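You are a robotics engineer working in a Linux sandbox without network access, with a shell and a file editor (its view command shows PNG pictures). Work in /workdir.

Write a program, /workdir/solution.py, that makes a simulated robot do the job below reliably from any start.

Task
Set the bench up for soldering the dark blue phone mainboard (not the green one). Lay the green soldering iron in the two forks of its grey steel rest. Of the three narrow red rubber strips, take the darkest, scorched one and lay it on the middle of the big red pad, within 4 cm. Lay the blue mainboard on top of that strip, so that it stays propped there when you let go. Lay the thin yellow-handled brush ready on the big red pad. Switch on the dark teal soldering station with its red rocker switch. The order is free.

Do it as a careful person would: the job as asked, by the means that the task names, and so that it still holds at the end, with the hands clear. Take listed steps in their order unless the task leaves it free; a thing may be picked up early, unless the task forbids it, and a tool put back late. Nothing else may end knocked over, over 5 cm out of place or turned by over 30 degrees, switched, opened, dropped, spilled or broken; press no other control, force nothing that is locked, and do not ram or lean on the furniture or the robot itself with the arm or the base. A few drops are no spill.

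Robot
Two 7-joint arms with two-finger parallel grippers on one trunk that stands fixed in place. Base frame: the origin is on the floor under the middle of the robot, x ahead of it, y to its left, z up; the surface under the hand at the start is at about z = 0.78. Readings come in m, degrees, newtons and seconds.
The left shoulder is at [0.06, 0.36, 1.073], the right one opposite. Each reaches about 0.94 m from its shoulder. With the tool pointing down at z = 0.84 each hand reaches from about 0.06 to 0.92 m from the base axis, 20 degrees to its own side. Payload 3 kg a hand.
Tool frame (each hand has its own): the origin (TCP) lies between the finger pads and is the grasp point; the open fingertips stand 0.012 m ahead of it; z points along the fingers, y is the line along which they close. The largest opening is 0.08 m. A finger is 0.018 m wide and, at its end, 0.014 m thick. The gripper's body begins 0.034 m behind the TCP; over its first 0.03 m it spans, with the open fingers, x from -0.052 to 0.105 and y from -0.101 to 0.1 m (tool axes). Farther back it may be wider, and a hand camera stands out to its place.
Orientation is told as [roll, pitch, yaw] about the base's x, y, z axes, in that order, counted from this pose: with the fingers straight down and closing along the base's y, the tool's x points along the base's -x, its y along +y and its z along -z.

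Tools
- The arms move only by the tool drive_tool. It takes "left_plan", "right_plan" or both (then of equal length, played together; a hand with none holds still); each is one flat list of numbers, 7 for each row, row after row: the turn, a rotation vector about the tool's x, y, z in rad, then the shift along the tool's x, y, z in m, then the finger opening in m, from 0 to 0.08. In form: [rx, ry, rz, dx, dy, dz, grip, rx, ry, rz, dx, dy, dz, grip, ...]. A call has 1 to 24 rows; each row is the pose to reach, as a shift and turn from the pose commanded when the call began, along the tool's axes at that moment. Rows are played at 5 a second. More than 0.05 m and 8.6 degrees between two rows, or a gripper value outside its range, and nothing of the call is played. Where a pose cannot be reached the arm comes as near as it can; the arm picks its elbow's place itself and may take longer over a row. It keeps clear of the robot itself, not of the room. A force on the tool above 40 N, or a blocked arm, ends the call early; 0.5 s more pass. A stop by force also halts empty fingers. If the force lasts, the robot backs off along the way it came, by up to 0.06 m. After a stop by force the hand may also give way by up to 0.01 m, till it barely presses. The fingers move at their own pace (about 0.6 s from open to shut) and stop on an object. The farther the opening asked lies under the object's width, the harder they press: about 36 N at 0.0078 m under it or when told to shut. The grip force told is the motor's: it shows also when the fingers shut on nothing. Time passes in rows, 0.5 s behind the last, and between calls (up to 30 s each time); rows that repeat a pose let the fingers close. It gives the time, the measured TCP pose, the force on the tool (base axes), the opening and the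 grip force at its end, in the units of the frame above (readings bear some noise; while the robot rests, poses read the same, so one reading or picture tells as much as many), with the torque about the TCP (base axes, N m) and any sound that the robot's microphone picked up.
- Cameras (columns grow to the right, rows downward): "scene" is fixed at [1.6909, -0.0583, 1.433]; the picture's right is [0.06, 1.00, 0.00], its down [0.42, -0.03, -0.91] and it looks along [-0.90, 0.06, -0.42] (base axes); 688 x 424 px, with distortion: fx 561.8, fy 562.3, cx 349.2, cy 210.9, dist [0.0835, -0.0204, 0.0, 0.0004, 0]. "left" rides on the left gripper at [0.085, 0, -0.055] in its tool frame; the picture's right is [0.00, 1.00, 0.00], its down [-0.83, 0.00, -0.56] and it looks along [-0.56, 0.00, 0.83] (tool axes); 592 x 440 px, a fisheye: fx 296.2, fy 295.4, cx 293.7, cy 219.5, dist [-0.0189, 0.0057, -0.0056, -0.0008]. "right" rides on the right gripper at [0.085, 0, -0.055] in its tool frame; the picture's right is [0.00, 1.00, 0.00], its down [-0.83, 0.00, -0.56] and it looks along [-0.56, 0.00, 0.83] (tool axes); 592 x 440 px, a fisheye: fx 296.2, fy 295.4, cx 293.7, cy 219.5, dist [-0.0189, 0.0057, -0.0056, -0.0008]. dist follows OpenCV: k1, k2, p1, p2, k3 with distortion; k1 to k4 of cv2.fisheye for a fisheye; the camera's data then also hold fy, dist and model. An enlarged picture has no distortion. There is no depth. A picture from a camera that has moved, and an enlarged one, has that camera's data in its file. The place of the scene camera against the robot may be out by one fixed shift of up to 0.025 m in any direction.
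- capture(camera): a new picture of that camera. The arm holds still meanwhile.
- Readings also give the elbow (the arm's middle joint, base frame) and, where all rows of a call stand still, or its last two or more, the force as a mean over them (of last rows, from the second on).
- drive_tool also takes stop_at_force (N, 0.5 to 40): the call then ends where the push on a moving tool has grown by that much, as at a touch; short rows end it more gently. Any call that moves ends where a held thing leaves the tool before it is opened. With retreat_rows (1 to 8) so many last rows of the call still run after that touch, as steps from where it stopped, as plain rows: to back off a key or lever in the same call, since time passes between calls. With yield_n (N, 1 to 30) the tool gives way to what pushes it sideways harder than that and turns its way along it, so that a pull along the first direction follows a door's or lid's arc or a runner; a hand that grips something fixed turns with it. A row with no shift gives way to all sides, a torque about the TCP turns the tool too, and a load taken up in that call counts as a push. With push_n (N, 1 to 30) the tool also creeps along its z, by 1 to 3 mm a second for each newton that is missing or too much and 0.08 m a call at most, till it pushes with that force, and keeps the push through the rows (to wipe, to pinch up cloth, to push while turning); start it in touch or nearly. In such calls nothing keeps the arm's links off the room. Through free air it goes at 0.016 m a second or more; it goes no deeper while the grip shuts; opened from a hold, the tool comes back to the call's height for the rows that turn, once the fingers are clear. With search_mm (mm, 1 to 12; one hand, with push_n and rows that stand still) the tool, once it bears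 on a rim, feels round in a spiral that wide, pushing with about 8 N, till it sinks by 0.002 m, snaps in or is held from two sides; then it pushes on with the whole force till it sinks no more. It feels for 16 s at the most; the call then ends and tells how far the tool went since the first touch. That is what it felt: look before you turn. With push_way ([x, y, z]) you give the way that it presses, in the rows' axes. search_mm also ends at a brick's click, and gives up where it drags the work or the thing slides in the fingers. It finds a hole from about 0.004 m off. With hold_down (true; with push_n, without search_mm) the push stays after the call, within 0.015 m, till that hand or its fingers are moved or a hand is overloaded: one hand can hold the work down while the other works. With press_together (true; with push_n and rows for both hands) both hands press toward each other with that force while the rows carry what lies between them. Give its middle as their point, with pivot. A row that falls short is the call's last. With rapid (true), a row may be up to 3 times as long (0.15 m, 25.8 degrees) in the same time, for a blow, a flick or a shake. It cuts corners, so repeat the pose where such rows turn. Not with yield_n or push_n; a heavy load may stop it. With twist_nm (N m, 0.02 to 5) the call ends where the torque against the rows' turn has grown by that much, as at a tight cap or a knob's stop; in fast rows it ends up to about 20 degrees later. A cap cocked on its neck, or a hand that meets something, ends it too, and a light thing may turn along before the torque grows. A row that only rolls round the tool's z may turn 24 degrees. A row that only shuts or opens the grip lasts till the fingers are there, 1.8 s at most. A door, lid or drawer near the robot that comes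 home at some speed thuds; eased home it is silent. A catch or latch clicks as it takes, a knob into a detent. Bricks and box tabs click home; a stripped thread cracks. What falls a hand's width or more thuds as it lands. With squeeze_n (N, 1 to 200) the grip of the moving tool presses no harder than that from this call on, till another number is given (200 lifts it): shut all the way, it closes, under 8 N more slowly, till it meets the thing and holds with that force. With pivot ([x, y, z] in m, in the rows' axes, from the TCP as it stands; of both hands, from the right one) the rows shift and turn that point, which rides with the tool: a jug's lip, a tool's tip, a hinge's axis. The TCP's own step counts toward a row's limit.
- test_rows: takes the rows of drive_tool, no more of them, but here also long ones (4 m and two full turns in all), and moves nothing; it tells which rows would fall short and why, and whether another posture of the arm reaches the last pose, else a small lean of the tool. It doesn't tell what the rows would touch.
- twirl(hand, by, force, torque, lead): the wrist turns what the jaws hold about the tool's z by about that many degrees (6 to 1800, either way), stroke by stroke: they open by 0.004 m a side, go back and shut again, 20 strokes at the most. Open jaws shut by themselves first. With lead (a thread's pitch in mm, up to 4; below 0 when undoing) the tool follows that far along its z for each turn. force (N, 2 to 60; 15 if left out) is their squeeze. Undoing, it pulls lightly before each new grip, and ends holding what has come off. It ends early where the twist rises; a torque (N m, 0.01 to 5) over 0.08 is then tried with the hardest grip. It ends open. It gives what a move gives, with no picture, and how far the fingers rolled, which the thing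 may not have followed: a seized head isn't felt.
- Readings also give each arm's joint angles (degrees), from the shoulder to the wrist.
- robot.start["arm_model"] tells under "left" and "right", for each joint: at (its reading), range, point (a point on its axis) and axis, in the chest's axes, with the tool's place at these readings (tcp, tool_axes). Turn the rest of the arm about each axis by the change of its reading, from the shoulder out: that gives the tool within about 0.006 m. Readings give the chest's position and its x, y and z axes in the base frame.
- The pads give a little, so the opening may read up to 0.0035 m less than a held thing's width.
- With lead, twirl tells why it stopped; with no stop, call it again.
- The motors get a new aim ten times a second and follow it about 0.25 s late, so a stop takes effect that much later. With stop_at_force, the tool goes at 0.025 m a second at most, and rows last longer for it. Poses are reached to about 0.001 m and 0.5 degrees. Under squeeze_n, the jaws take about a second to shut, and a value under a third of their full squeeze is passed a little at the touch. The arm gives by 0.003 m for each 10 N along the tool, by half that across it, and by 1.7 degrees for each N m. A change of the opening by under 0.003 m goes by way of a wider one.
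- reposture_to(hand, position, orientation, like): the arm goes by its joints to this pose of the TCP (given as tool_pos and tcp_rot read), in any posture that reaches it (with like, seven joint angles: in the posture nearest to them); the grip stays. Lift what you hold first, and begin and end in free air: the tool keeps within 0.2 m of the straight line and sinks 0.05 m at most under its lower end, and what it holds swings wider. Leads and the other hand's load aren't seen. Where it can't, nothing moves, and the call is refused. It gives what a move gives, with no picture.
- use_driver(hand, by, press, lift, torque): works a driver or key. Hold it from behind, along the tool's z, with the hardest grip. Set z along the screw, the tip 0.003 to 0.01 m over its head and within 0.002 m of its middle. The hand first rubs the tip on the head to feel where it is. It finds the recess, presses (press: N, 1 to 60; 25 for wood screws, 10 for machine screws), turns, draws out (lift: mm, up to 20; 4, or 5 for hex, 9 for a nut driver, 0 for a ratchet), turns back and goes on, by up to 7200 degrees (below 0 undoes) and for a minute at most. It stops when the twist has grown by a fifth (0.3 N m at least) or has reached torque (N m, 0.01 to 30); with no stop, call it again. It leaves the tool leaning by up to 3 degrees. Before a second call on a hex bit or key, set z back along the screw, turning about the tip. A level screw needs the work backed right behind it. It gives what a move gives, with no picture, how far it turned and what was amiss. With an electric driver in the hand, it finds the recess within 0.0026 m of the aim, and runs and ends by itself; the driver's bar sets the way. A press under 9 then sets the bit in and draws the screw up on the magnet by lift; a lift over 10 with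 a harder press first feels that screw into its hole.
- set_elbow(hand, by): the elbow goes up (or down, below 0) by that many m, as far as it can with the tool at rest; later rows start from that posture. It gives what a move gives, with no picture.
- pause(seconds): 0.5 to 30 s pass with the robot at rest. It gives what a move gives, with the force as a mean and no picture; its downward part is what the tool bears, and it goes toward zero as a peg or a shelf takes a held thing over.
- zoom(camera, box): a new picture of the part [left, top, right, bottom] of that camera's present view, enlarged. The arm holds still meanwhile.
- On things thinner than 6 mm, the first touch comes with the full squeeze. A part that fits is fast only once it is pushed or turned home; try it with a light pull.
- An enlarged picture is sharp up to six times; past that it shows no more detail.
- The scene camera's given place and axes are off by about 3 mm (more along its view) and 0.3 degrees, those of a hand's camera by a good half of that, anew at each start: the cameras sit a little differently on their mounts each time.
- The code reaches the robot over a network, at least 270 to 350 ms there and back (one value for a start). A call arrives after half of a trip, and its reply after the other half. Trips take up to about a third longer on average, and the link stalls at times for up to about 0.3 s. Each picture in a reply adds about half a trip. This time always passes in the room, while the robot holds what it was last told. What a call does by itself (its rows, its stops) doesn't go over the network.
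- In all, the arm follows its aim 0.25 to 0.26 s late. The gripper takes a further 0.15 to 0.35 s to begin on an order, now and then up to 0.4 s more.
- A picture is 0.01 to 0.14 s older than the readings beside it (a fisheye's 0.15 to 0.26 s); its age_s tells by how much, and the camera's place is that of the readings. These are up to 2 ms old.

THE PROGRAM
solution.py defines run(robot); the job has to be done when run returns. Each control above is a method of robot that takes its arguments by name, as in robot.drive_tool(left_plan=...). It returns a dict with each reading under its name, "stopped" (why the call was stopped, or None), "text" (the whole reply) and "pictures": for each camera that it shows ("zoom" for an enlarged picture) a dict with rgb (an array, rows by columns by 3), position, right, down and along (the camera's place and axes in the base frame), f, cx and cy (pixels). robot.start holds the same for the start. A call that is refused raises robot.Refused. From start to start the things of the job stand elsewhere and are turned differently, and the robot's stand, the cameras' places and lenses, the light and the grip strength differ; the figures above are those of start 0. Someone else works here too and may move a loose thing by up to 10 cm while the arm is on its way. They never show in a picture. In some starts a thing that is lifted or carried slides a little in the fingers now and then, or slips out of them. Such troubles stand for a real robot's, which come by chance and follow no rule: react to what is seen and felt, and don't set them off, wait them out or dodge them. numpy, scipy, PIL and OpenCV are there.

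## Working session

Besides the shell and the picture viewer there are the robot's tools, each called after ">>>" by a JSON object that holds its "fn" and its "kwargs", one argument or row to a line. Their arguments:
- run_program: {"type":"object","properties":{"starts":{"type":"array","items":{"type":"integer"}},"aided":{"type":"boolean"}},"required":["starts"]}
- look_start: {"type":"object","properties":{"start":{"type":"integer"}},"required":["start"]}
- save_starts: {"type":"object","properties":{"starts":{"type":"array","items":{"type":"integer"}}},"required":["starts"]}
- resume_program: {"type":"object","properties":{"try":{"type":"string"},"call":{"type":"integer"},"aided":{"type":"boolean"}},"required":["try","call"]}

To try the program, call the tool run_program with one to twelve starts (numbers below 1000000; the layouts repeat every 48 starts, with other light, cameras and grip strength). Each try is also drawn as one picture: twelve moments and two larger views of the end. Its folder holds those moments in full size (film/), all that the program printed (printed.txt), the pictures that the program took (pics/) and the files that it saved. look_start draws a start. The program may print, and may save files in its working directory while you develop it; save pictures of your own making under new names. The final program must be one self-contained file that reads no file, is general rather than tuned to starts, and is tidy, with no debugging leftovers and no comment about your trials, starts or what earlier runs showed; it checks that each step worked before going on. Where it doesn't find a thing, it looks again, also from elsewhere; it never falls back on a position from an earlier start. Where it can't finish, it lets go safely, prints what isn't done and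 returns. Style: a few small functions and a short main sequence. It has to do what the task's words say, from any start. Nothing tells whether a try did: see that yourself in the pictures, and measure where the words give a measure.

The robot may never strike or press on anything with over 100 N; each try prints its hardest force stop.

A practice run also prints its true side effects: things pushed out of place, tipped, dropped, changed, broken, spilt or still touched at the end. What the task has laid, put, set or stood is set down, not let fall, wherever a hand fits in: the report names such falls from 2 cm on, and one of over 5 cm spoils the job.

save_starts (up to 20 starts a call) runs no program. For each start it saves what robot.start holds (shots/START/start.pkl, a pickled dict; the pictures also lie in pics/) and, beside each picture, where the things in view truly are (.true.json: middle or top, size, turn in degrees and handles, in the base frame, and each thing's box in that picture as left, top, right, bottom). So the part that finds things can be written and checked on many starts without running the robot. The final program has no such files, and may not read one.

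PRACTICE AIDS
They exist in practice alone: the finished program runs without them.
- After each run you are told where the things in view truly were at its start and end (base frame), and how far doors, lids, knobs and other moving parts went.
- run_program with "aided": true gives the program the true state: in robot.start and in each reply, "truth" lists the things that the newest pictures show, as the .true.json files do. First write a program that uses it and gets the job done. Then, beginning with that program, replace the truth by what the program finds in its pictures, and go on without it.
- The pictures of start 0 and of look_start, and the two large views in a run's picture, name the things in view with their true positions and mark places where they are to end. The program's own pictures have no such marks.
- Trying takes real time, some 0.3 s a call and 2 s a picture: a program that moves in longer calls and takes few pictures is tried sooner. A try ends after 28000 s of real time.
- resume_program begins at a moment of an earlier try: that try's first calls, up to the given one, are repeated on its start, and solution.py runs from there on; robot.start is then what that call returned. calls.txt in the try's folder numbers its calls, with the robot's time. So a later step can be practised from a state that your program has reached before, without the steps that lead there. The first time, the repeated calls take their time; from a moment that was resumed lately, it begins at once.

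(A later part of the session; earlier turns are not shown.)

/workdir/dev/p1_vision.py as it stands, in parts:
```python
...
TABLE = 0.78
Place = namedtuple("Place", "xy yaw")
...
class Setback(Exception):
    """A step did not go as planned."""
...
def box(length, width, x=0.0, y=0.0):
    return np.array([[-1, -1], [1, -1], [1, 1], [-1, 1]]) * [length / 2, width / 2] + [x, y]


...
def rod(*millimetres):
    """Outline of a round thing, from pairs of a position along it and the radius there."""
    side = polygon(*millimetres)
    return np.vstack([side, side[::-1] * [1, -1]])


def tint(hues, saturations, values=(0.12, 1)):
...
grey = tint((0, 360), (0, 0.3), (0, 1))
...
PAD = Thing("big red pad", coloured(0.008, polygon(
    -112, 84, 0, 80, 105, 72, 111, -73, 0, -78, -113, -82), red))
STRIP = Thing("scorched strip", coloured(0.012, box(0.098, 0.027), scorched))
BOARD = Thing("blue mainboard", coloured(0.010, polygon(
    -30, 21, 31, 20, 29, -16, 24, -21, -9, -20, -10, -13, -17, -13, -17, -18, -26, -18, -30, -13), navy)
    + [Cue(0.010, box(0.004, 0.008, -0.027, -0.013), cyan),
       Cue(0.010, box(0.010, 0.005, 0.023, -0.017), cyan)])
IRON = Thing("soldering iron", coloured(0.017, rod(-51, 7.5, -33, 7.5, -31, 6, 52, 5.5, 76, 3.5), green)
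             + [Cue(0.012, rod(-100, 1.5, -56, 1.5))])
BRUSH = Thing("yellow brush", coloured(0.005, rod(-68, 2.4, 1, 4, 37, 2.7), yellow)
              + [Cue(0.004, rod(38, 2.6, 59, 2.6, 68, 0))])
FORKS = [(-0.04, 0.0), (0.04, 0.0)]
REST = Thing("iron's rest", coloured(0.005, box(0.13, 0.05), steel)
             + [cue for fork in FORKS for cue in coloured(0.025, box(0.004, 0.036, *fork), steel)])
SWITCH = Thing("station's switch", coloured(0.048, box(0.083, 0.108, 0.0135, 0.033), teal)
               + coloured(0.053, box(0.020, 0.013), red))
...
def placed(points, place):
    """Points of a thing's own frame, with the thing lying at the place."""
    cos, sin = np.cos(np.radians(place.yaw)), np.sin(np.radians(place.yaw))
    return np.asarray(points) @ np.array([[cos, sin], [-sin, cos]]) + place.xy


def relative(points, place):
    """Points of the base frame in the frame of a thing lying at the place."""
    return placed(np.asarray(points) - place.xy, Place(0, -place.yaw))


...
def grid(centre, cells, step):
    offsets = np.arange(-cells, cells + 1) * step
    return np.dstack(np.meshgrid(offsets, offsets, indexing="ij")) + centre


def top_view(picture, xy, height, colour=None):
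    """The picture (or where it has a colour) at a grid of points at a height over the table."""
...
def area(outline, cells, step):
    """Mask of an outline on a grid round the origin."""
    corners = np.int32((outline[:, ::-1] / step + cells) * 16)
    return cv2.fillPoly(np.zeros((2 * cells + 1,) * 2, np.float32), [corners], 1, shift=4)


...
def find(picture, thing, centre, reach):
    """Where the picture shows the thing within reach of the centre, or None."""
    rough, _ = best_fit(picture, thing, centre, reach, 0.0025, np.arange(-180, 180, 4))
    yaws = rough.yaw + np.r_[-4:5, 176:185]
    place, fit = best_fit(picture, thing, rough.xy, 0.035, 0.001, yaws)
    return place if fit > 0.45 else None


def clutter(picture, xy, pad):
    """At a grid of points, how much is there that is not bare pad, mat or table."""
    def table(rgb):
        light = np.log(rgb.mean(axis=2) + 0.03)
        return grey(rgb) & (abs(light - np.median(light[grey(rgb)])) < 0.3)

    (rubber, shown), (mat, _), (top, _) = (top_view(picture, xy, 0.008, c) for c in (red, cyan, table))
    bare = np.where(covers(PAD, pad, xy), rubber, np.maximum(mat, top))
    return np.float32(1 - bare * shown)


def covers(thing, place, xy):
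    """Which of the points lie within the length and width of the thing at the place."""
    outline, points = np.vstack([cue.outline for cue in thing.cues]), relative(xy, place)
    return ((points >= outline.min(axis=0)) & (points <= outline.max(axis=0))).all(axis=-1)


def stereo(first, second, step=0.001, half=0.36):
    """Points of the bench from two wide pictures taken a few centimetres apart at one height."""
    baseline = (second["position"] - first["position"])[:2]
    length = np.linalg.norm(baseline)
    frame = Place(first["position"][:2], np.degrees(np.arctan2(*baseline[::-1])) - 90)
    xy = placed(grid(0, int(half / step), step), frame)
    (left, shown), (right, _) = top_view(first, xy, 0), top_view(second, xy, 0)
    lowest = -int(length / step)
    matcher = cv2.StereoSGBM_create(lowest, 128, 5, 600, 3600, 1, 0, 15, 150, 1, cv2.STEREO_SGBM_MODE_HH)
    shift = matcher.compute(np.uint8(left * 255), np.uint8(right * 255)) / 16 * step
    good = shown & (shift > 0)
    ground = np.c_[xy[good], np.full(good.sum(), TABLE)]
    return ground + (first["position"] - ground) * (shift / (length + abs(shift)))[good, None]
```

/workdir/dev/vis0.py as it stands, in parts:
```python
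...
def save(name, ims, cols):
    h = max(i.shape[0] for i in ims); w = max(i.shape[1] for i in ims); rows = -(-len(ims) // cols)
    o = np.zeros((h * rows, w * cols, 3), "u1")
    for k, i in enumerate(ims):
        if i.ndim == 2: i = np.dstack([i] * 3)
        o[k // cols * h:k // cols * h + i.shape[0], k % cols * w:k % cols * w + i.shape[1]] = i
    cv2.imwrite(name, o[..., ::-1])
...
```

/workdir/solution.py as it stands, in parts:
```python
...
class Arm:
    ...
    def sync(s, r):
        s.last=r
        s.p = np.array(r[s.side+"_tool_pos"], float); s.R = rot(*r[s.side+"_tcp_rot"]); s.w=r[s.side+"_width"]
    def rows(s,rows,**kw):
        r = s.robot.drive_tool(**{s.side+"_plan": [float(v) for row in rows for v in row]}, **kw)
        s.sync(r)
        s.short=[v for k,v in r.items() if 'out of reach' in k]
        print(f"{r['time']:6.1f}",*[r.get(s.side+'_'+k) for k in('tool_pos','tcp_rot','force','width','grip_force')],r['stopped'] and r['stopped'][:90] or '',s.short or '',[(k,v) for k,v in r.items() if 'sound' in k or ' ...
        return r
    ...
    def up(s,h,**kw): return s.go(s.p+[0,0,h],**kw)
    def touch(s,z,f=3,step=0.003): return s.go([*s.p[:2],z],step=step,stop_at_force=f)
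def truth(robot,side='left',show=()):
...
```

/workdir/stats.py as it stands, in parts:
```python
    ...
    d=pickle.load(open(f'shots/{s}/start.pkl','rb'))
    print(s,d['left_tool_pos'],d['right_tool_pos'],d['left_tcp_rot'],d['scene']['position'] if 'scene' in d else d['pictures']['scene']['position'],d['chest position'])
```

View /workdir/pics/a.png

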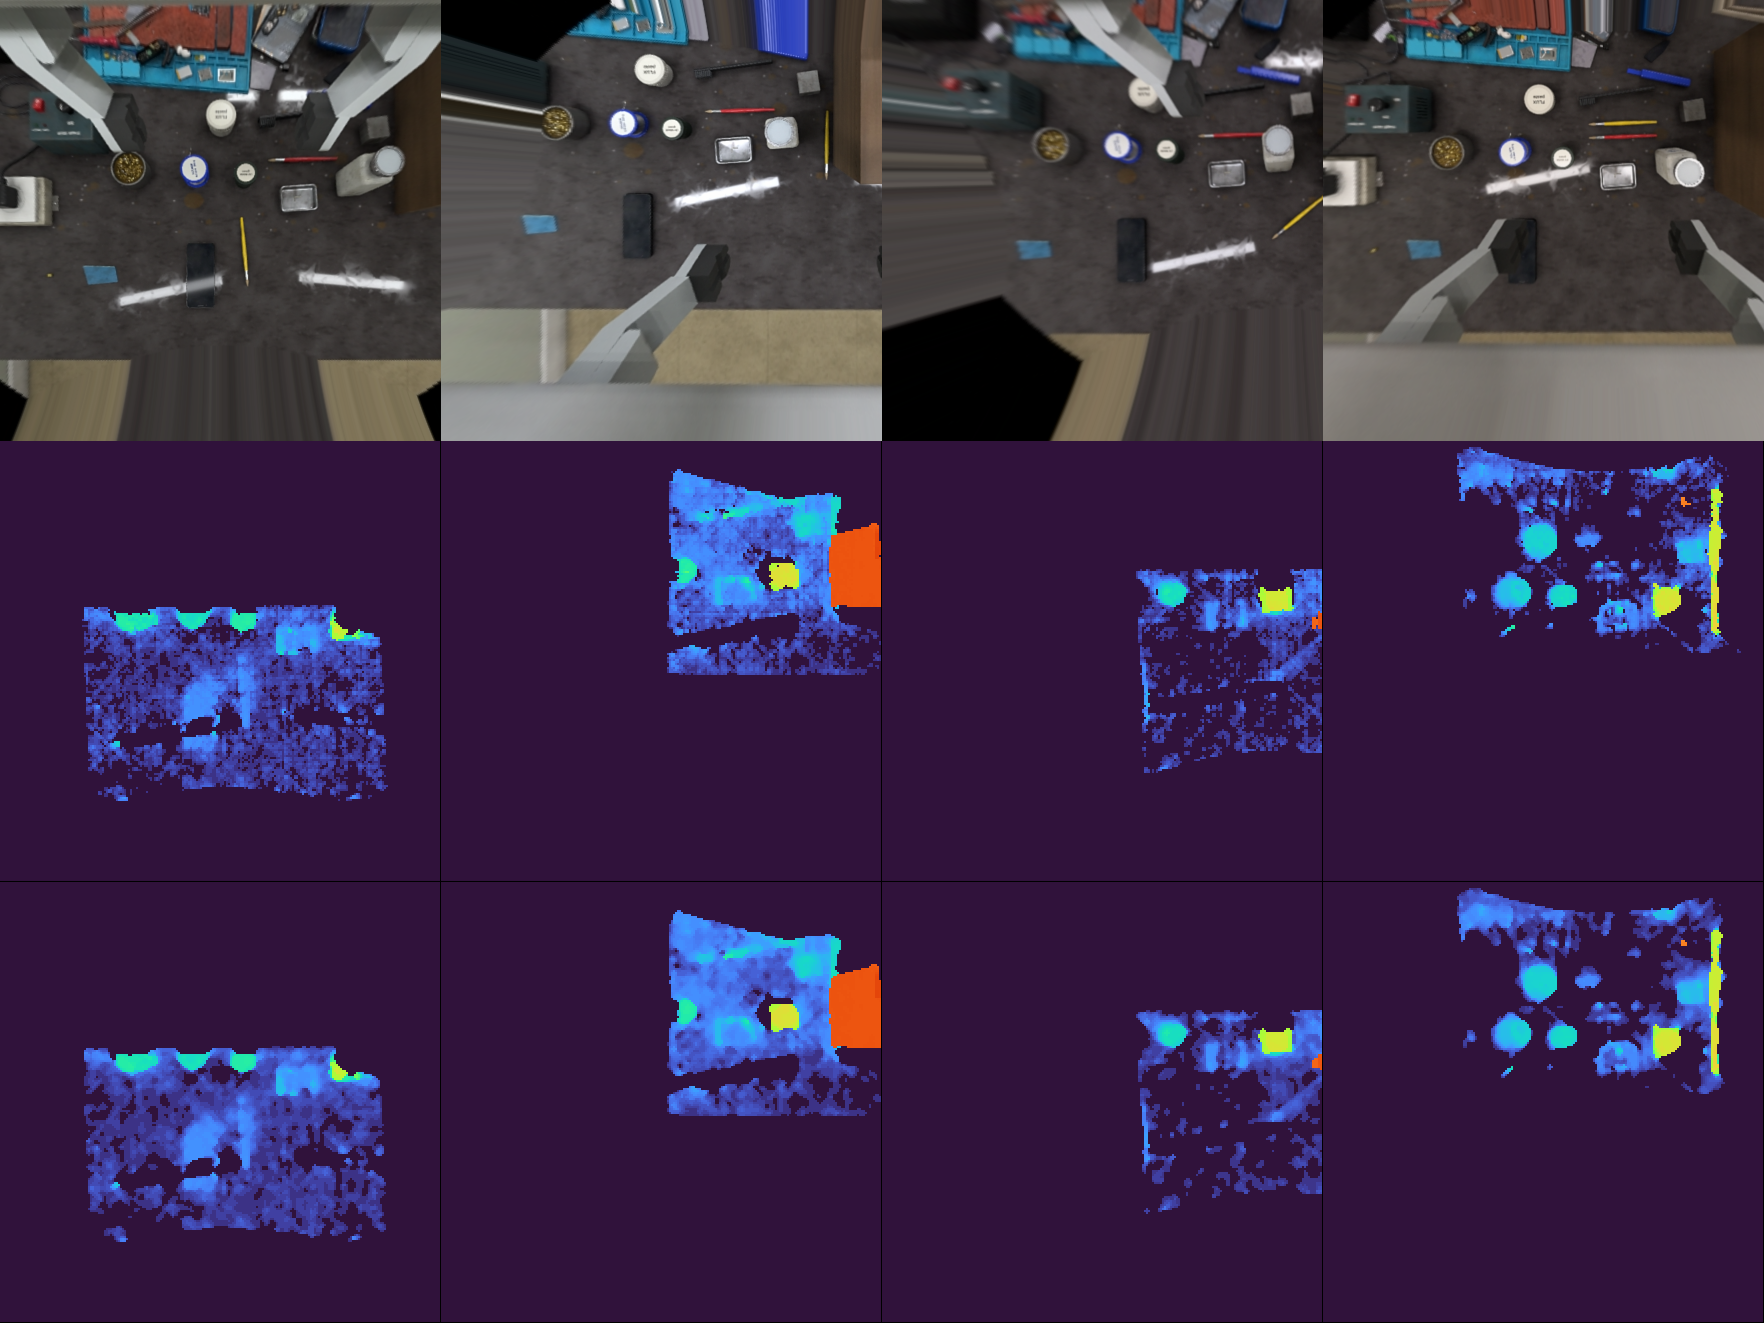

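```bash
cd /workdir/dev && python - <<'E'
s=open('p1_vision.py').read()
a=s.index('def clutter('); 
s=s[:a]+'''def covers(thing, place, xy, margin=0.0):
    """Which of the points lie within the length and width of the thing at the place."""
    outline, points = np.vstack([cue.outline for cue in thing.cues]), relative(xy, place)
    return np.all((points >= outline.min(axis=0) - margin) & (points <= outline.max(axis=0) + margin), -1)


def clutter(picture, centre, pad):
    """A function that tells, for points near the centre, how far they are not bare ground."""
    def table(rgb):
        light = np.log(rgb.mean(axis=2) + 0.03)
        return grey(rgb) & (abs(light - np.median(light[grey(rgb)])) < 0.3)

    xy = grid(centre, 160, 0.001)
    (rubber, shown), (mat, _), (top, _) = (top_view(picture, xy, 0.007, c) for c in (red, cyan, table))
    bare = np.select([covers(PAD, pad, xy), covers(PAD, pad, xy, 0.08)], [rubber, mat], top) * shown
    return lambda points: ndimage.map_coordinates(
        1 - bare, np.moveaxis((points - xy[0, 0]) / 0.001, -1, 0), order=1, cval=1)


def stereo(first, second, step=0.00125):
    """Points above the table, from two wide pictures taken a little apart at one height."""
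    baseline = (second["position"] - first["position"])[:2]
    length = np.linalg.norm(baseline)
    frame = Place(first["position"][:2], np.degrees(np.arctan2(*baseline[::-1])) - 90)
    xy = placed(grid(0, 480, step), frame)
    (left, shown), (right, _) = top_view(first, xy, 0), top_view(second, xy, 0)
    matcher = cv2.StereoSGBM_create(-int(length / step), 112, 5, 600, 3600, 1, 0, 15, 150, 1)
    shift = matcher.compute(np.uint8(left * 255), np.uint8(right * 255)) / 16 * step
    good = shown & (shift > 0)
    ground = np.c_[xy[good], np.full(good.sum(), TABLE)]
    return ground + (first["position"] - ground) * (shift[good] / (length + shift[good]))[:, None]
'''
open('p1_vision.py','w').write(s)
E
cat > p2_motion.py <<'E'


# ---------------------------------------------------------------- moving
# A pose is [x, y, z, yaw, pitch] of the TCP; the pitch is a lean about the line the fingers close on.

TIP = 0.012
CAMERA = np.array([0.085, 0, -0.055])
LOOK_PITCH, CAMERA_PITCH = 20, 34
OPEN = 0.08


def block(*spans):
    """Points that fill a block, given by its span along each axis."""
    return np.array(list(product(*(np.linspace(a, b, int((b - a) / 0.012) + 2) for a, b in spans))))


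HAND = np.vstack([
    block((-0.022, 0.022), (-0.101, 0.101), (-0.05, -0.034)),
    block((-0.028, 0.028), (-0.101, 0.101), (-0.10, -0.06)),
    block((-0.052, -0.03), (-0.017, 0.017), (-0.082, -0.046)),
    block((0.06, 0.11), (-0.016, 0.016), (-0.09, -0.05)),
    block((-0.044, 0.044), (-0.044, 0.088), (-0.155, -0.10)),
    block((-0.06, 0.06), (-0.06, 0.06), (-0.18, -0.155))])


def hand_shape(opening, down_to):
    """Points of the hand in the tool frame, with its fingers down to the given z."""
    return np.vstack([HAND, block((-0.009, 0.009), (-opening / 2 - 0.026, opening / 2 + 0.026), (-0.034, -0.02)),
                      block((-0.009, 0.009), (-opening / 2 - 0.016, opening / 2 + 0.016), (-0.02, down_to))])


def axes(pose):
    return Rotation.from_euler("yz", [pose[4], pose[3]], degrees=True).as_matrix() * [-1, 1, -1]


def at_height(pose, z):
    return np.r_[pose[:2], z, pose[3:]]


def line(start, end, step):
    """Poses from the start (left out) to the end, each within one row's reach of the last."""
    rows = max(np.linalg.norm((end - start)[:3]) / step, np.linalg.norm((end - start)[3:]) / 8, 1)
    return list(np.linspace(start, end, int(np.ceil(rows)) + 1)[1:])


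class Relief:
    """How high the bench and the things on it stand, as far as they have been seen."""
    CORNER, STEP = np.array([0.0, -0.8]), 0.004

    def __init__(self):
        self.heights, self.widened = np.full((330, 430), TABLE), {}

    def cells(self, points):
        cells = np.int32((points[:, :2] - self.CORNER) / self.STEP)
        return tuple(cells.clip(0, np.subtract(self.heights.shape, 1)).T)

    def add(self, points):
        seen = np.zeros_like(self.heights)
        np.maximum.at(seen, self.cells(points), points[:, 2])
        self.heights, self.widened = np.maximum(self.heights, ndimage.median_filter(seen, 3)), {}

    def lowest(self, pose, shape, margin):
        """The lowest TCP height at which the shape passes over all that is within the margin of it."""
        if margin not in self.widened:
            self.widened[margin] = ndimage.maximum_filter(self.heights, 2 * round(margin / self.STEP) + 1)
        offsets = shape @ axes(pose).T
        return (self.widened[margin][self.cells(offsets + pose[:3])] - offsets[:, 2]).max()


class Arm:
    def __init__(self, robot, side, relief):
        self.robot, self.side, self.relief = robot, side, relief
        self.sign = 1 if side == "left" else -1
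        self.shoulder = np.add(robot.start["chest position"], [0.06, 0.36 * self.sign, 0])
        self.mid_yaw, self.opening, self.camera_error = -75 * self.sign, OPEN, np.zeros(2)
        self.read(robot.start)

    def read(self, reply):
        roll, pitch, yaw = reply[self.side + "_tcp_rot"]
        self.pose = np.r_[reply[self.side + "_tool_pos"], self.wrapped(yaw), pitch]
        self.axes = Rotation.from_euler("xyz", [roll, pitch, yaw], degrees=True).as_matrix() * [-1, 1, -1]
        self.width = reply[self.side + "_width"]

    def wrapped(self, yaw):
        return (yaw - self.mid_yaw + 180) % 360 - 180 + self.mid_yaw

    def overreach(self, pose):
        """Above zero where the arm would be stretched or the wrist turned too far for the pose."""
        along = axes(pose)[:, 2]
        flange = pose[:3] - 0.207 * along - self.shoulder
        across = flange - along * (flange @ along)
        stretch = np.linalg.norm(flange - 0.088 * across / np.linalg.norm(across))
        return max(stretch - 0.7, (abs(pose[3] - self.mid_yaw) - 125) / 100, 0)

    def drawn_in(self, pose):
        """The pose, brought towards the shoulder as far as the arm needs."""
        inward = np.r_[self.shoulder[:2] - pose[:2], 0, 0, 0]
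        shifted = (pose + share * inward for share in np.arange(0, 0.5, 0.01))
        return next((near for near in shifted if not self.overreach(near)), pose)

    def follow(self, poses, **options):
        """Drive through the poses; True if a touch that was asked for ended the move."""
        for first in range(0, len(poses), 20):
            rows = [np.r_[Rotation.from_matrix(self.axes.T @ axes(pose)).as_rotvec(),
                          (pose - self.pose)[:3] @ self.axes, self.opening] for pose in poses[first:first + 20]]
            reply = self.robot.drive_tool(**{self.side + "_plan": np.ravel(rows).tolist()}, **options)
            self.read(reply)
            if reply["stopped"] and "stop_at_force" in options and "left the tool" not in reply["stopped"]:
                return True
            if reply["stopped"] or any("out of reach" in key for key in reply):
                raise Setback(reply["stopped"] or "a pose is out of reach")
        return False

    def jaws(self, opening, **options):
        self.opening = min(opening, OPEN)
        self.follow([self.pose] * (3 if opening else 7), **options)

    def travel(self, goal, load=np.empty((0, 3)), step=0.04):
        """Rise, pass over what stands between, and come down to the goal as far as it is clear."""
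        shape = np.vstack([hand_shape(self.width if len(load) else self.opening, TIP), load])
        level = max(self.pose[2], goal[2])
        way = np.array([self.pose] + [self.drawn_in(pose) for pose in line(
            at_height(self.pose, level), at_height(goal, level), 0.02)])
        needed = [self.relief.lowest(pose, shape, 0.016) + 0.008 for pose in way]
        way[:, 2] = np.maximum(ndimage.maximum_filter1d(needed, 3), level)
        stops = [self.pose, *way, at_height(way[-1], max(goal[2], needed[-1]))]
        self.follow([pose for start, end in zip(stops, stops[1:]) for pose in line(start, end, step)]
                    + stops[-1:] * 2)

    def touch(self, pose, force=2):
        """Go down gently at the pose until something is felt."""
        for rise, step in ((0.02, 0.005), (-0.015, 0.003)):
            if self.follow(line(self.pose, at_height(pose, pose[2] + rise), step), stop_at_force=force):
                return
        raise Setback("nothing was felt under the hand")

    def let_go(self):
        """Open a little and lift the fingers clear."""
        self.jaws(max(self.opening, self.width + 0.01))
        self.follow(line(self.pose, at_height(self.pose, self.pose[2] + 0.03), 0.01))

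    def look(self, xy, enlarged=True, yaw=None):
        """A picture from right above a point."""
        def pose_for(yaw):
            turn = np.r_[0, 0, 0, yaw, LOOK_PITCH]
            return turn + np.r_[np.r_[xy, TABLE + (0.31 if enlarged else 0.4)] - axes(turn) @ CAMERA, 0, 0]

        yaws = self.mid_yaw + np.arange(-120, 121, 15) if yaw is None else [yaw]
        self.opening = OPEN
        self.travel(min(map(pose_for, yaws), key=lambda p: 1e4 * self.overreach(p) + abs(p[3] - self.pose[3])))
        if enlarged:
            lens = self.robot.start["pictures"][self.side]
            column, row = int(lens["cx"]), max(int(lens["cy"] - lens["f"] * np.radians(CAMERA_PITCH - LOOK_PITCH)), 135)
            reply = self.robot.zoom(camera=self.side, box=[column - 135, row - 135, column + 135, row + 135])
        else:
            reply = self.robot.capture(camera=self.side)
        picture = dict(reply["pictures"]["zoom" if enlarged else self.side])
        picture["position"] = picture["position"] - np.r_[placed(self.camera_error, Place(0, self.pose[3])), 0]
        return picture

    def calibrate(self, thing, xy):
        """Learn the camera's sideways error from how a thing seems to shift when the hand turns round."""
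        first, second = (find(self.look(xy, yaw=yaw), thing, xy, 0.02) for yaw in (-180 * self.sign, 0))
        if first and second and np.linalg.norm(second.xy - first.xy) < 0.015:
            self.camera_error = self.camera_error + (second.xy - first.xy) / 2

    def park(self):
        self.travel(np.array([0.48, 0.5 * self.sign, TABLE + 0.42, 0, 0]))


# ---------------------------------------------------------------- handling

Grip = namedtuple("Grip", "spot turn pitch skew width")
Handling = namedtuple("Handling", "ground squeeze grips")


def grips(along, width, turns=(0, 180), pitches=(0,), skews=(0,), across=0):
    """Ways to hold a thing, at spots given in millimetres of its own frame."""
    spots = [np.array([x, across]) / 1000 for x in along]
    return [Grip(*choice, width) for choice in product(spots, turns, pitches, skews)]


PAD_TOP, SEAT_TOP, STRIP_THICKNESS = TABLE + 0.008, TABLE + 0.024, 0.008
HANDLING = {
    IRON.name: Handling(PAD_TOP, 200, grips(range(-10, 21, 5), 0.012)),
    STRIP.name: Handling(PAD_TOP, 200, grips(range(-24, 25, 4), 0.027)),
    BOARD.name: Handling(PAD_TOP, 15, grips(range(-4, 9, 2), 0.044) + grips([0], 0.061, (90, 270), across=4)),
    BRUSH.name: Handling(TABLE, 200, grips(range(-54, 49, 6), 0.007, pitches=(0, -12, 12, -20, 20, -27, 24),
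                                           skews=(0, -15, 15, -30, 30, -45, 45)))}


def gap(grip):
    """How far the fingers open to go down round the thing."""
    skew = np.radians(abs(grip.skew))
    return grip.width / np.cos(skew) + 0.018 * np.tan(skew) + 0.012


def footprints(opening):
    """Outlines of the two fingertips round the TCP, with a little to spare."""
    return [box(0.021, 0.016, 0, side * (opening / 2 + 0.008)) for side in (-1, 1)]


def spread(outline):
    """Points that fill an outline."""
    cells = int(abs(outline).max() / 0.002) + 1
    return grid(0, cells, 0.002)[area(outline, cells, 0.002) > 0]


class Bench:
    """The two arms, and what they have seen of the bench."""
    LOOKOUTS = [(0.40, 0.0), (0.58, 0.25), (0.76, 0.27), (0.62, -0.12), (0.42, 0.28), (0.88, 0.1),
                (0.86, 0.45), (0.38, -0.2)]

    def __init__(self, robot):
        self.relief, self.hints, self.failed = Relief(), {}, []
        self.left, self.right = Arm(robot, "left", self.relief), Arm(robot, "right", self.relief)
        self.pad = None

    def scan(self, xy):
        """Add the surroundings of a point to the relief, and return a wide picture of them."""
        first = self.left.look(np.add(xy, [0, -0.025]), False, 0 if xy[0] < 0.7 else -180)
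        second = self.left.look(np.add(xy, [0, 0.025]), False, 0 if xy[0] < 0.7 else -180)
        self.relief.add(stereo(first, second))
        return first

    def survey(self):
        self.right.park()
        for xy in self.LOOKOUTS[:3]:
            picture = self.scan(xy)
            for thing in (PAD, STRIP, BOARD, IRON, REST) if xy == self.LOOKOUTS[0] else (BRUSH,):
                place = thing.name not in self.hints and find(picture, thing, xy, 0.28)
                if place:
                    self.hints[thing.name] = place.xy
        self.left.calibrate(PAD, self.locate(PAD)[0].xy)

    def leads(self, thing, arm):
        """Points worth a close look: where the thing last was, then what wide pictures suggest."""
        last = self.hints.get(thing.name)
        if last is not None:
            yield last
        spots = [xy for xy in self.LOOKOUTS if arm is self.left or xy[1] <= 0]
        near = arm.pose[:2] if last is None else last
        for xy in sorted(spots, key=lambda xy: np.linalg.norm(xy - near)):
            place = find(arm.look(xy, enlarged=False), thing, xy, 0.3)
            if place:
                yield place.xy

    def locate(self, thing, arm=None):
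        """Where the thing lies now, and the close picture that shows it."""
        arm = arm or self.left
        for xy in self.leads(thing, arm):
            picture = arm.look(xy)
            place = find(picture, thing, xy, 0.13)
            if place and np.linalg.norm(place.xy - xy) > 0.04:
                picture = arm.look(place.xy)
                place = find(picture, thing, place.xy, 0.06)
            if place:
                self.hints[thing.name] = place.xy
                self.pad = place if thing is PAD else self.pad
                return place, picture
        raise Setback(f"the {thing.name} is nowhere to be seen")

    def pose_for(self, place, grip, ground, skewed=False):
        """The pose in which the grip holds a thing at the place, with the fingertips on the ground."""
        lean = np.radians(abs(grip.pitch))
        return np.r_[placed(grip.spot, place), ground + TIP * np.cos(lean) + 0.009 * np.sin(lean),
                     self.left.wrapped(place.yaw + grip.turn + grip.skew * skewed), grip.pitch]

    def hazard(self, pose, shape):
        """A cost for a pose that is hard to reach or brings the hand close to something."""
        cost = 500 * self.left.overreach(pose)
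        for margin, weight in ((0.0, 8), (0.004, 2), (0.008, 1), (0.016, 0.5)):
            cost += weight * np.clip((self.relief.lowest(pose, shape, margin) + 0.003 - pose[2]) / 0.015, 0, 1)
        return cost

    def choose_grip(self, thing, place, picture):
        """The best grip on the thing where it lies, and how cluttered the ground is under its fingers."""
        handling, busy = HANDLING[thing.name], clutter(picture, place.xy, self.pad)
        openings = {gap(grip) for grip in handling.grips}
        shapes = {opening: hand_shape(opening, -0.006) for opening in openings}
        fingers = {opening: np.array([spread(footprints(opening)[1]) * side for side in (-1, 1)]) for opening in openings}

        def rated(grip):
            pose = self.pose_for(place, grip, handling.ground, skewed=True)
            landing = busy(placed(fingers[gap(grip)], Place(pose[:2], pose[3]))).mean(axis=1).max()
            repeats = sum(np.linalg.norm((pose - old) / [0.01, 0.01, 1, 20, 20]) < 1 for old in self.failed)
            awkward = (abs(grip.spot[0]) / 0.06 + abs(grip.pitch) / 60 + abs(grip.skew) / 40
                       + abs(pose[3] - self.left.mid_yaw) / 1000 + 0.4 * (grip.turn % 180 > 0))
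            return self.hazard(pose, shapes[gap(grip)]) + 5 * landing + repeats + awkward, grip, landing

        return min(map(rated, handling.grips), key=lambda rating: rating[0])[1:]

    def room_on_pad(self, thing, grip, picture, distaste):
        """For each turn of the thing, the spot on the pad with most room for it and the fingers, and its cost."""
        step, cells, size = 0.002, 55, 42
        xy = grid(self.pad.xy, cells + size, step)
        busy = np.maximum(clutter(picture, self.pad.xy, self.pad)(xy), ~covers(PAD, self.pad, xy, -0.008))
        if STRIP.name in self.hints and thing is not STRIP:
            strip = find(picture, STRIP, self.pad.xy, 0.14)
            busy = np.maximum(busy, covers(STRIP, strip, xy)) if strip else busy
        busy = np.float32(ndimage.gaussian_filter(busy, 1) + 0.1 * ndimage.gaussian_filter(busy, 5))
        spots = grid(self.pad.xy, cells, step)
        fingers = [placed(outline, Place(grip.spot, grip.turn)) for outline in footprints(grip.width + 0.01)]
        for yaw in range(0, 360, 10):
            masks = [area(placed(outline, Place(0, yaw)), size, step) for outline in [c.outline for c in thing.cues] + fingers]
            costs = cv2.matchTemplate(busy, np.max(masks, axis=0), cv2.TM_CCORR) / 20 + distaste(spots)
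            yield Place(spots[np.unravel_index(costs.argmin(), costs.shape)], yaw), costs.min()

    def carry(self, thing, place, grip, targets, ground, force=2):
        """Pick the thing up and set it down at the best of the targets, given as (place, cost)."""
        arm, handling = self.left, HANDLING[thing.name]
        shape = hand_shape(grip.width + 0.01, -0.006)
        goals = [(self.pose_for(target, grip, ground), cost) for target, cost in targets]
        goal, _ = min(goals, key=lambda goal: goal[1] + self.hazard(goal[0], shape))
        start = self.pose_for(place, grip, handling.ground, skewed=True)
        self.failed.append(start)
        arm.opening = gap(grip)
        arm.travel(at_height(start, start[2] + 0.035))
        arm.touch(start)
        arm.jaws(0, squeeze_n=handling.squeeze)
        if not -0.0045 < arm.width - grip.width < 0.002:
            raise Setback(f"the fingers did not close well on the {thing.name}")
        outline = np.vstack([spread(cue.outline) for cue in thing.cues])[::5]
        flat = relative(outline, Place(grip.spot, grip.turn))
        load = np.c_[flat, np.full(len(flat), -TIP)] @ axes(np.r_[0, 0, 0, 0, grip.pitch])
        try:
            arm.travel(at_height(goal, goal[2] + 0.02), load, step=0.02)
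            arm.touch(goal, force)
        finally:
            self.hints[thing.name] = arm.pose[:2]
        arm.let_go()
        self.failed.pop()

    def slide_out(self, strip, picture):
        """Push the strip along its length, the way that has more free ground, from between its neighbours."""
        busy, arm = clutter(picture, strip.xy, self.pad), self.left

        def free_run(end):
            lane = [placed(spread(box(0.004, 0.018, 0.056 + run)), end) for run in np.arange(0, 0.048, 0.002)]
            return 0.002 * np.cumprod([busy(points).mean() < 0.3 for points in lane]).sum()

        ahead = max((strip, Place(strip.xy, strip.yaw + 180)), key=free_run)
        yaw = min((arm.wrapped(strip.yaw + turn) for turn in (90, 270)), key=lambda yaw: abs(yaw - arm.mid_yaw))
        start, end = (np.r_[placed([x, 0], ahead), PAD_TOP + TIP, yaw, 0] for x in (-0.068, free_run(ahead) - 0.064))
        arm.opening = 0
        arm.travel(at_height(start, start[2] + 0.03))
        arm.touch(start)
        level = arm.pose[2] + 0.0012
        arm.follow([at_height(start, level)] + line(at_height(start, level), at_height(end, level), 0.005), stop_at_force=12)
        back = np.r_[placed([-0.004, 0], Place(arm.pose[:2], ahead.yaw)), arm.pose[2:]]
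        arm.follow([back] + line(back, at_height(back, level + 0.03), 0.01))
        self.hints[STRIP.name] = placed([0.064, 0], Place(back[:2], ahead.yaw))

    def recover(self):
        """Set down whatever is still held, and lift both hands clear."""
        for arm in (self.left, self.right):
            try:
                if arm.opening == 0 and arm.width > 0.002:
                    arm.follow(line(arm.pose, at_height(arm.pose, TABLE), 0.004), stop_at_force=2)
                arm.let_go()
            except (Setback, arm.robot.Refused) as error:
                print(f"The {arm.side} hand could not get clear: {error}")


# ---------------------------------------------------------------- the steps
# Each step looks whether its goal holds and says so; if not, it makes one move towards it.

def distance(points, xy):
    return np.linalg.norm(points - xy, axis=-1)


def iron_on_rest(bench):
    rest, _ = bench.locate(REST)
    iron, picture = bench.locate(IRON)
    along, across = relative(placed(FORKS, rest), iron).T
    if abs(across).max() < 0.011 and along.min() > -0.052 and along.max() < 0.065:
        return True
    grip, _ = bench.choose_grip(IRON, iron, picture)
    ways = [Place(rest.xy, rest.yaw + turn) for turn in (0, 180)]
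    targets = [(way, -10 * np.cos(np.radians(way.yaw - iron.yaw))) for way in ways]
    bench.carry(IRON, iron, grip, targets, SEAT_TOP + 0.002, force=3)


def board_out_of_the_way(bench, strip, pad_picture):
    def crowding(xy):
        return np.maximum(0.075 - distance(xy, bench.pad.xy), 0.095 - distance(xy, strip.xy)).clip(0)

    board, picture = bench.locate(BOARD)
    if crowding(board.xy) < 0.01:
        return True
    grip, _ = bench.choose_grip(BOARD, board, picture)
    bench.carry(BOARD, board, grip, bench.room_on_pad(BOARD, grip, pad_picture, lambda xy: 500 * crowding(xy)), PAD_TOP)


def strip_on_pad(bench):
    pad, pad_picture = bench.locate(PAD)
    strip, picture = bench.locate(STRIP)
    if distance(strip.xy, pad.xy) < 0.036:
        return True
    if not board_out_of_the_way(bench, strip, pad_picture):
        return False
    grip, landing = bench.choose_grip(STRIP, strip, picture)
    if landing > 0.3:
        return bench.slide_out(strip, picture)
    targets = bench.room_on_pad(STRIP, grip, pad_picture, lambda xy: (distance(xy, pad.xy) / 0.026) ** 6)
    bench.carry(STRIP, strip, grip, targets, PAD_TOP + 0.004)


def board_on_strip(bench):
    strip, _ = bench.locate(STRIP)
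    if distance(strip.xy, bench.pad.xy) > 0.04:
        raise Setback("the strip is not on the middle of the pad")
    board, picture = bench.locate(BOARD)
    if np.all(abs(relative(board.xy, strip)) < [0.025, 0.008]):
        return True
    grip, _ = bench.choose_grip(BOARD, board, picture)
    targets = [(Place(strip.xy, strip.yaw + turn), 0) for turn in (0, 180)]
    bench.carry(BOARD, board, grip, targets, PAD_TOP + STRIP_THICKNESS)


def brush_on_pad(bench):
    pad, pad_picture = bench.locate(PAD)
    brush, picture = bench.locate(BRUSH)
    if covers(PAD, pad, placed([(-0.05, 0), (0.05, 0)], brush), -0.004).all():
        return True
    bench.scan(brush.xy)
    brush, picture = bench.locate(BRUSH)
    grip, _ = bench.choose_grip(BRUSH, brush, picture)
    bench.carry(BRUSH, brush, grip, bench.room_on_pad(BRUSH, grip, pad_picture, lambda xy: 0), PAD_TOP)


def station_on(bench):
    arm = bench.right
    bench.left.park()
    switch, picture = bench.locate(SWITCH, arm)
    lamps, _ = top_view(picture, placed(grid(0, 12, 0.001) + [0.033, 0], switch), 0.049, tint((0, 360), (0.3, 1), (0.75, 1)))
    if lamps.sum() > 4:
        arm.park()
        return True
    arm.calibrate(SWITCH, switch.xy)
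    switch, _ = bench.locate(SWITCH, arm)
    yaw = min((arm.wrapped(switch.yaw + turn) for turn in (0, 180)), key=lambda yaw: abs(yaw - arm.mid_yaw + 40))
    press = np.r_[placed([0.013, 0], switch), TABLE + 0.053 + TIP, yaw, 0]
    arm.opening = 0
    arm.travel(at_height(press, press[2] + 0.035))
    arm.touch(press, force=8)
    arm.follow(line(arm.pose, at_height(arm.pose, press[2] + 0.04), 0.02))


STEPS = [iron_on_rest, strip_on_pad, board_on_strip, brush_on_pad, station_on]


def achieve(bench, step, moves):
    """Repeat a step until its goal is seen to hold; the number of moves made, or None if it never does."""
    for made in range(moves + 1):
        try:
            if step(bench):
                return made
        except (Setback, bench.left.robot.Refused) as error:
            print(f"{step.__name__}: {error}")
            bench.recover()
    return None


def run(robot):
    bench = Bench(robot)
    bench.survey()
    for _ in range(3):
        moves = {step.__name__: achieve(bench, step, 7) for step in STEPS}
        if not any(moves.values()):
            break
    undone = [name.replace("_", " ") for name, made in moves.items() if made is None]
    print("Not done: " + ", ".join(undone) if undone else "The bench is set up.")
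E
cat > p9_debug.py <<'E'


# ---- dev only
import pickle, time as _time
_names={PAD.name:'red soldering pad',STRIP.name:'scorched rubber block',BOARD.name:'blue phone mainboard',IRON.name:'soldering iron',BRUSH.name:'yellow flux brush',REST.name:'iron rest',SWITCH.name:'soldering station switch'}
_T={'t':0,'n':0,'truth':{}}
def _f(a,n=4): return np.round(np.asarray(a,float),n).tolist()
def _wrap(o,name,after):
    f=getattr(o,name) if not isinstance(o,dict) else o[name]
    def g(*a,**k):
        r=f(*a,**k); after(r,*a,**k); return r
    setattr(o,name,g) if not isinstance(o,dict) else o.__setitem__(name,g)
_log=open('log.txt','w')
def _p(*a): print('%6.1f #%d'%(_T['t'],_T['n']),*a,file=_log,flush=True)
def _fit(r,picture,thing,centre,reach,step,yaws):
    if step<0.002:
        t=picture.get('truth',{}).get(_names[thing.name]); e=''
        if t:
            c=np.array(t.get('centre',t.get('top')))[:2]
            if thing is IRON: c=placed([0.013,0],Place(c,t['yaw']))
            e='err %s truth %s'%(_f((r[0].xy-c)*1000,1),[t.get(k) for k in('centre','yaw','tilt')])
        _p('  fit',thing.name,'wide' if picture.get('model') else 'zoom',_f(r[0].xy),int(r[0].yaw),'%.2f'%r[1],e)
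_wrap(globals(),'best_fit',_fit)
_wrap(Bench,'choose_grip',lambda r,s,thing,*a:_p('grip',thing.name,r))
_wrap(Arm,'touch',lambda r,s,pose,*a,**k:_p('touch',_f(s.pose),'off',_f((s.pose-pose)[:3]*1000,1)))
_wrap(Arm,'jaws',lambda r,s,o,**k:_p('jaws',round(o,4),s.width))
_wrap(Arm,'calibrate',lambda r,s,*a:_p('camera error',_f(s.camera_error*1000,1)))
class _Spy:
    def __init__(s,r): s.r=r; s.start=r.start; s.Refused=r.Refused
    def __getattr__(s,name):
        def call(**k):
            r=getattr(s.r,name)(**k); _T['t']=r.get('time',_T['t']); _T['n']+=1
            for p in r.get('pictures',{}).values(): p['truth']={t['name']:t for t in r.get('truth',[])}
            if name=='drive_tool':
                side='left' if 'left_plan' in k else 'right'
                if r['stopped'] and 'as much as was asked' not in r['stopped'] or r.get('heard') or any('reach' in q for q in r): _p('!!',r[side+'_tool_pos'],r[side+'_tcp_rot'],r[side+'_width'],r['stopped'],r.get('heard'),[(q,v) for q,v in r.items() if 'reach' in q],r[side+'_joint angles'])
            return r
        return call
_run=run; _Bench=Bench.__init__
def _init(s,robot): _Bench(s,robot); _T['bench']=s
Bench.__init__=_init
_print=print
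def print(*a,**k):
    _print(*a,**k)
    if 'file' not in k: _p('PRINT',*a)
def run(robot):
    t0=_time.time()
    try: _run(_Spy(robot))
    finally: np.save('relief.npy',np.float16(_T['bench'].relief.heights-TABLE)); _p('real',_time.time()-t0,'cpu',_time.process_time())
E
cat > make.py <<'E'
import sys
parts=['p1_vision.py','p2_motion.py']+(['p9_debug.py'] if 'dbg' in sys.argv else [])
open('/workdir/solution.py','w').write(''.join(open('/workdir/dev/'+p).read() for p in parts))
E
python make.py dbg && cd .. && python -c "
import solution as s
print(len(s.HAND), {k:len(v.grips) for k,v in s.HANDLING.items()})"; rm -f log.txt; wc -l solution.py
```

```text
2268 {'soldering iron': 14, 'scorched strip': 26, 'blue mainboard': 16, 'yellow brush': 1764}
754 solution.py
```

>>> {"fn": "run_program", "kwargs": {
  "starts": [0],
  "aided": true
}}

```text
start 0: the program ran to its end; ended at 2170 s after 830 calls; force stops 2, the hardest at 40 N; side effects: tweezers tipped; screw was pushed out of place; tweezers was pushed out of place; picture: runs/010_start0/film.png
truly, at the start (base frame, m): soldering iron middle [0.321, -0.047, 0.795], turned -101.0 degrees; iron rest top [0.347, -0.205, 0.804], turned -90.0 degrees; scorched rubber block middle [0.409, 0.145, 0.787], turned 0.0 degrees; red soldering pad middle [0.372, 0.02, 0.785], turned -92.0 degrees; blue phone mainboard middle [0.351, 0.098, 0.79], turned 22.0 degrees; yellow flux brush middle [0.859, 0.248, 0.784], turned 112.0 degrees; soldering station switch middle [0.606, -0.168, 0.83], turned to -12.0 degrees (shut -12.0, open 12.0); flux jar lid middle [0.6, 0.14, 0.801], turned -90.0 degrees; fan rotor middle [0.585, -0.43, 0.847], turned to -0.0 degrees (shut 0.0, open 360.0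); flux jar middle [0.6, 0.14, 0.791], turned -90.0 degrees; board brush middle [0.591, 0.289, 0.786], turned -82.0 degrees; tan supply lead middle [0.415, 0.328, 0.845]; broken display piece middle [0.498, 0.225, 0.781], turned 0.0 degrees; camera bracket middle [0.506, 0.151, 0.784], turned -92.0 degrees; solder mask jar lid middle [0.71, 0.185, 0.805], turned -90.0 degrees; black jack adapter middle [0.492, 0.264, 0.783], turned -98.0 degrees
truly, at the end (base frame, m): soldering iron middle [0.343, -0.189, 0.811], turned -90.0 degrees; scorched rubber block middle [0.366, 0.03, 0.792], turned -117.0 degrees; red soldering pad middle [0.372, 0.02, 0.785], turned -92.0 degrees; blue phone mainboard middle [0.349, -0.04, 0.791], turned 9.0 degrees; yellow flux brush middle [0.414, 0.05, 0.792], turned 110.0 degrees; soldering station switch middle [0.606, -0.168, 0.83], turned to 12.0 degrees (shut -12.0, open 12.0); temperature dial middle [0.614, -0.117, 0.839], turned to 120.0 degrees (shut 0.0, open 240.0); soldering station middle [0.62, -0.135, 0.804], turned -90.0 degrees; soldering station cord middle [0.674, -0.23, 0.799]; right mat lid middle [0.495, -0.107, 0.788], turned to -0.0 degrees (shut 0.0, open 130.0); soldering station plug middle [0.757, -0.245, 0.81], turned -90.0 degrees; spare part pack middle [0.481, -0.155, 0.782], turned 0.0 degrees; soldering iron cord middle [0.496, -0.239, 0.789]; middle mat lid middle [0.498, -0.071, 0.788], turned to -0.0 degrees (shut 0.0, open 130.0); brass wool pot middle [0.7, -0.03, 0.794], turned -90.0 degrees; paper warranty label middle [0.467, -0.188, 0.783], its own corners [[0.454, -0.17, 0.784], [0.459, -0.209, 0.78], [0.479, -0.206, 0.78], [0.474, -0.167, 0.784]], 100% lying open
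truly, parts that move: soldering station switch turns from -12 (shut) to 12 (open) degrees: -12 at the start, -12 to 12 on the way, 12 at the end; fan rotor turns from 0 (shut) to 360 (open) degrees: -0 at the start, -0 to -0 on the way, -0 at the end; tweezers arm turns from 0 (shut) to 5 (open) degrees: -0 at the start, -0 to -0 on the way, -0 at the end; left mat lid turns from 0 (shut) to 130 (open) degrees: -0 at the start, -0 to -0 on the way, -0 at the end; temperature dial turns from 0 (shut) to 240 (open) degrees: 120 at the start, 120 to 120 on the way, 120 at the end; charger switch turns from -12 (shut) to 12 (open) degrees: -12 at the start, -12 to -12 on the way, -12 at the end; curing box lid turns from 0 (shut) to 100 (open) degrees: -0 at the start, -0 to -0 on the way, -0 at the end; curing box button slides from 0 (shut) to 2 (open) mm: -0 at the start, -0 to -0 on the way, -0 at the end
iron_on_rest: the iron's rest is nowhere to be seen
iron_on_rest: the iron's rest is nowhere to be seen
iron_on_rest: the iron's rest is nowhere to be seen
iron_on_rest: the iron's rest is nowhere to be seen
iron_on_rest: the iron's rest is nowhere to be seen
iron_on_rest: the iron's rest is nowhere to be seen
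iron_on_rest: the iron's rest is nowhere to be seen
board_on_strip: the fingers did not close well on the blue mainboard
board_on_strip: the fingers did not close well on the blue mainboard
board_on_strip: the fingers did not close well on the blue mainboard
The right hand could not get clear: a pose is out of reach
board_on_strip: the fingers did not close well on the blue mainboard
The right hand could not get clear: a pose is out of reach
board_on_strip: the fingers did not close well on the blue mainboard
The right hand could not get clear: a pose is out of reach
board_on_strip: the fingers did not close well on the blue mainboard
The right hand could not get clear: a pose is out of reach
board_on_strip: the fingers did not close well on the blue mainboard
The right hand could not get clear: a pose is out of reach
board_on_strip: the fingers did not close well on the blue mainboard
The right hand could not get clear: a pose is out of reach
iron_on_rest: a pose is out of reach
iron_on_rest: a pose is out of reach
iron_on_rest: a pose is out of reach
iron_on_rest: a pose is out of reach
iron_on_rest: a pose is out of reach
iron_on_rest: a pose is out of reach
iron_on_rest: a pose is out of reach
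iron_on_rest: a pose is out of reach
board_on_strip: the fingers did not close well on the blue mainboard
board_on_strip: the fingers did not close well on the blue mainboard
board_on_strip: the fingers did not close well on the blue mainboard
board_on_strip: the fingers did not close well on the blue mainboard
board_on_strip: the fingers did not close well on the blue mainboard
board_on_strip: the fingers did not close well on the blue mainboard
board_on_strip: the fingers did not close well on the blue mainboard
board_on_strip: the fingers did not close well on the blue mainboard
Not done: iron on rest, board on strip, station on
```

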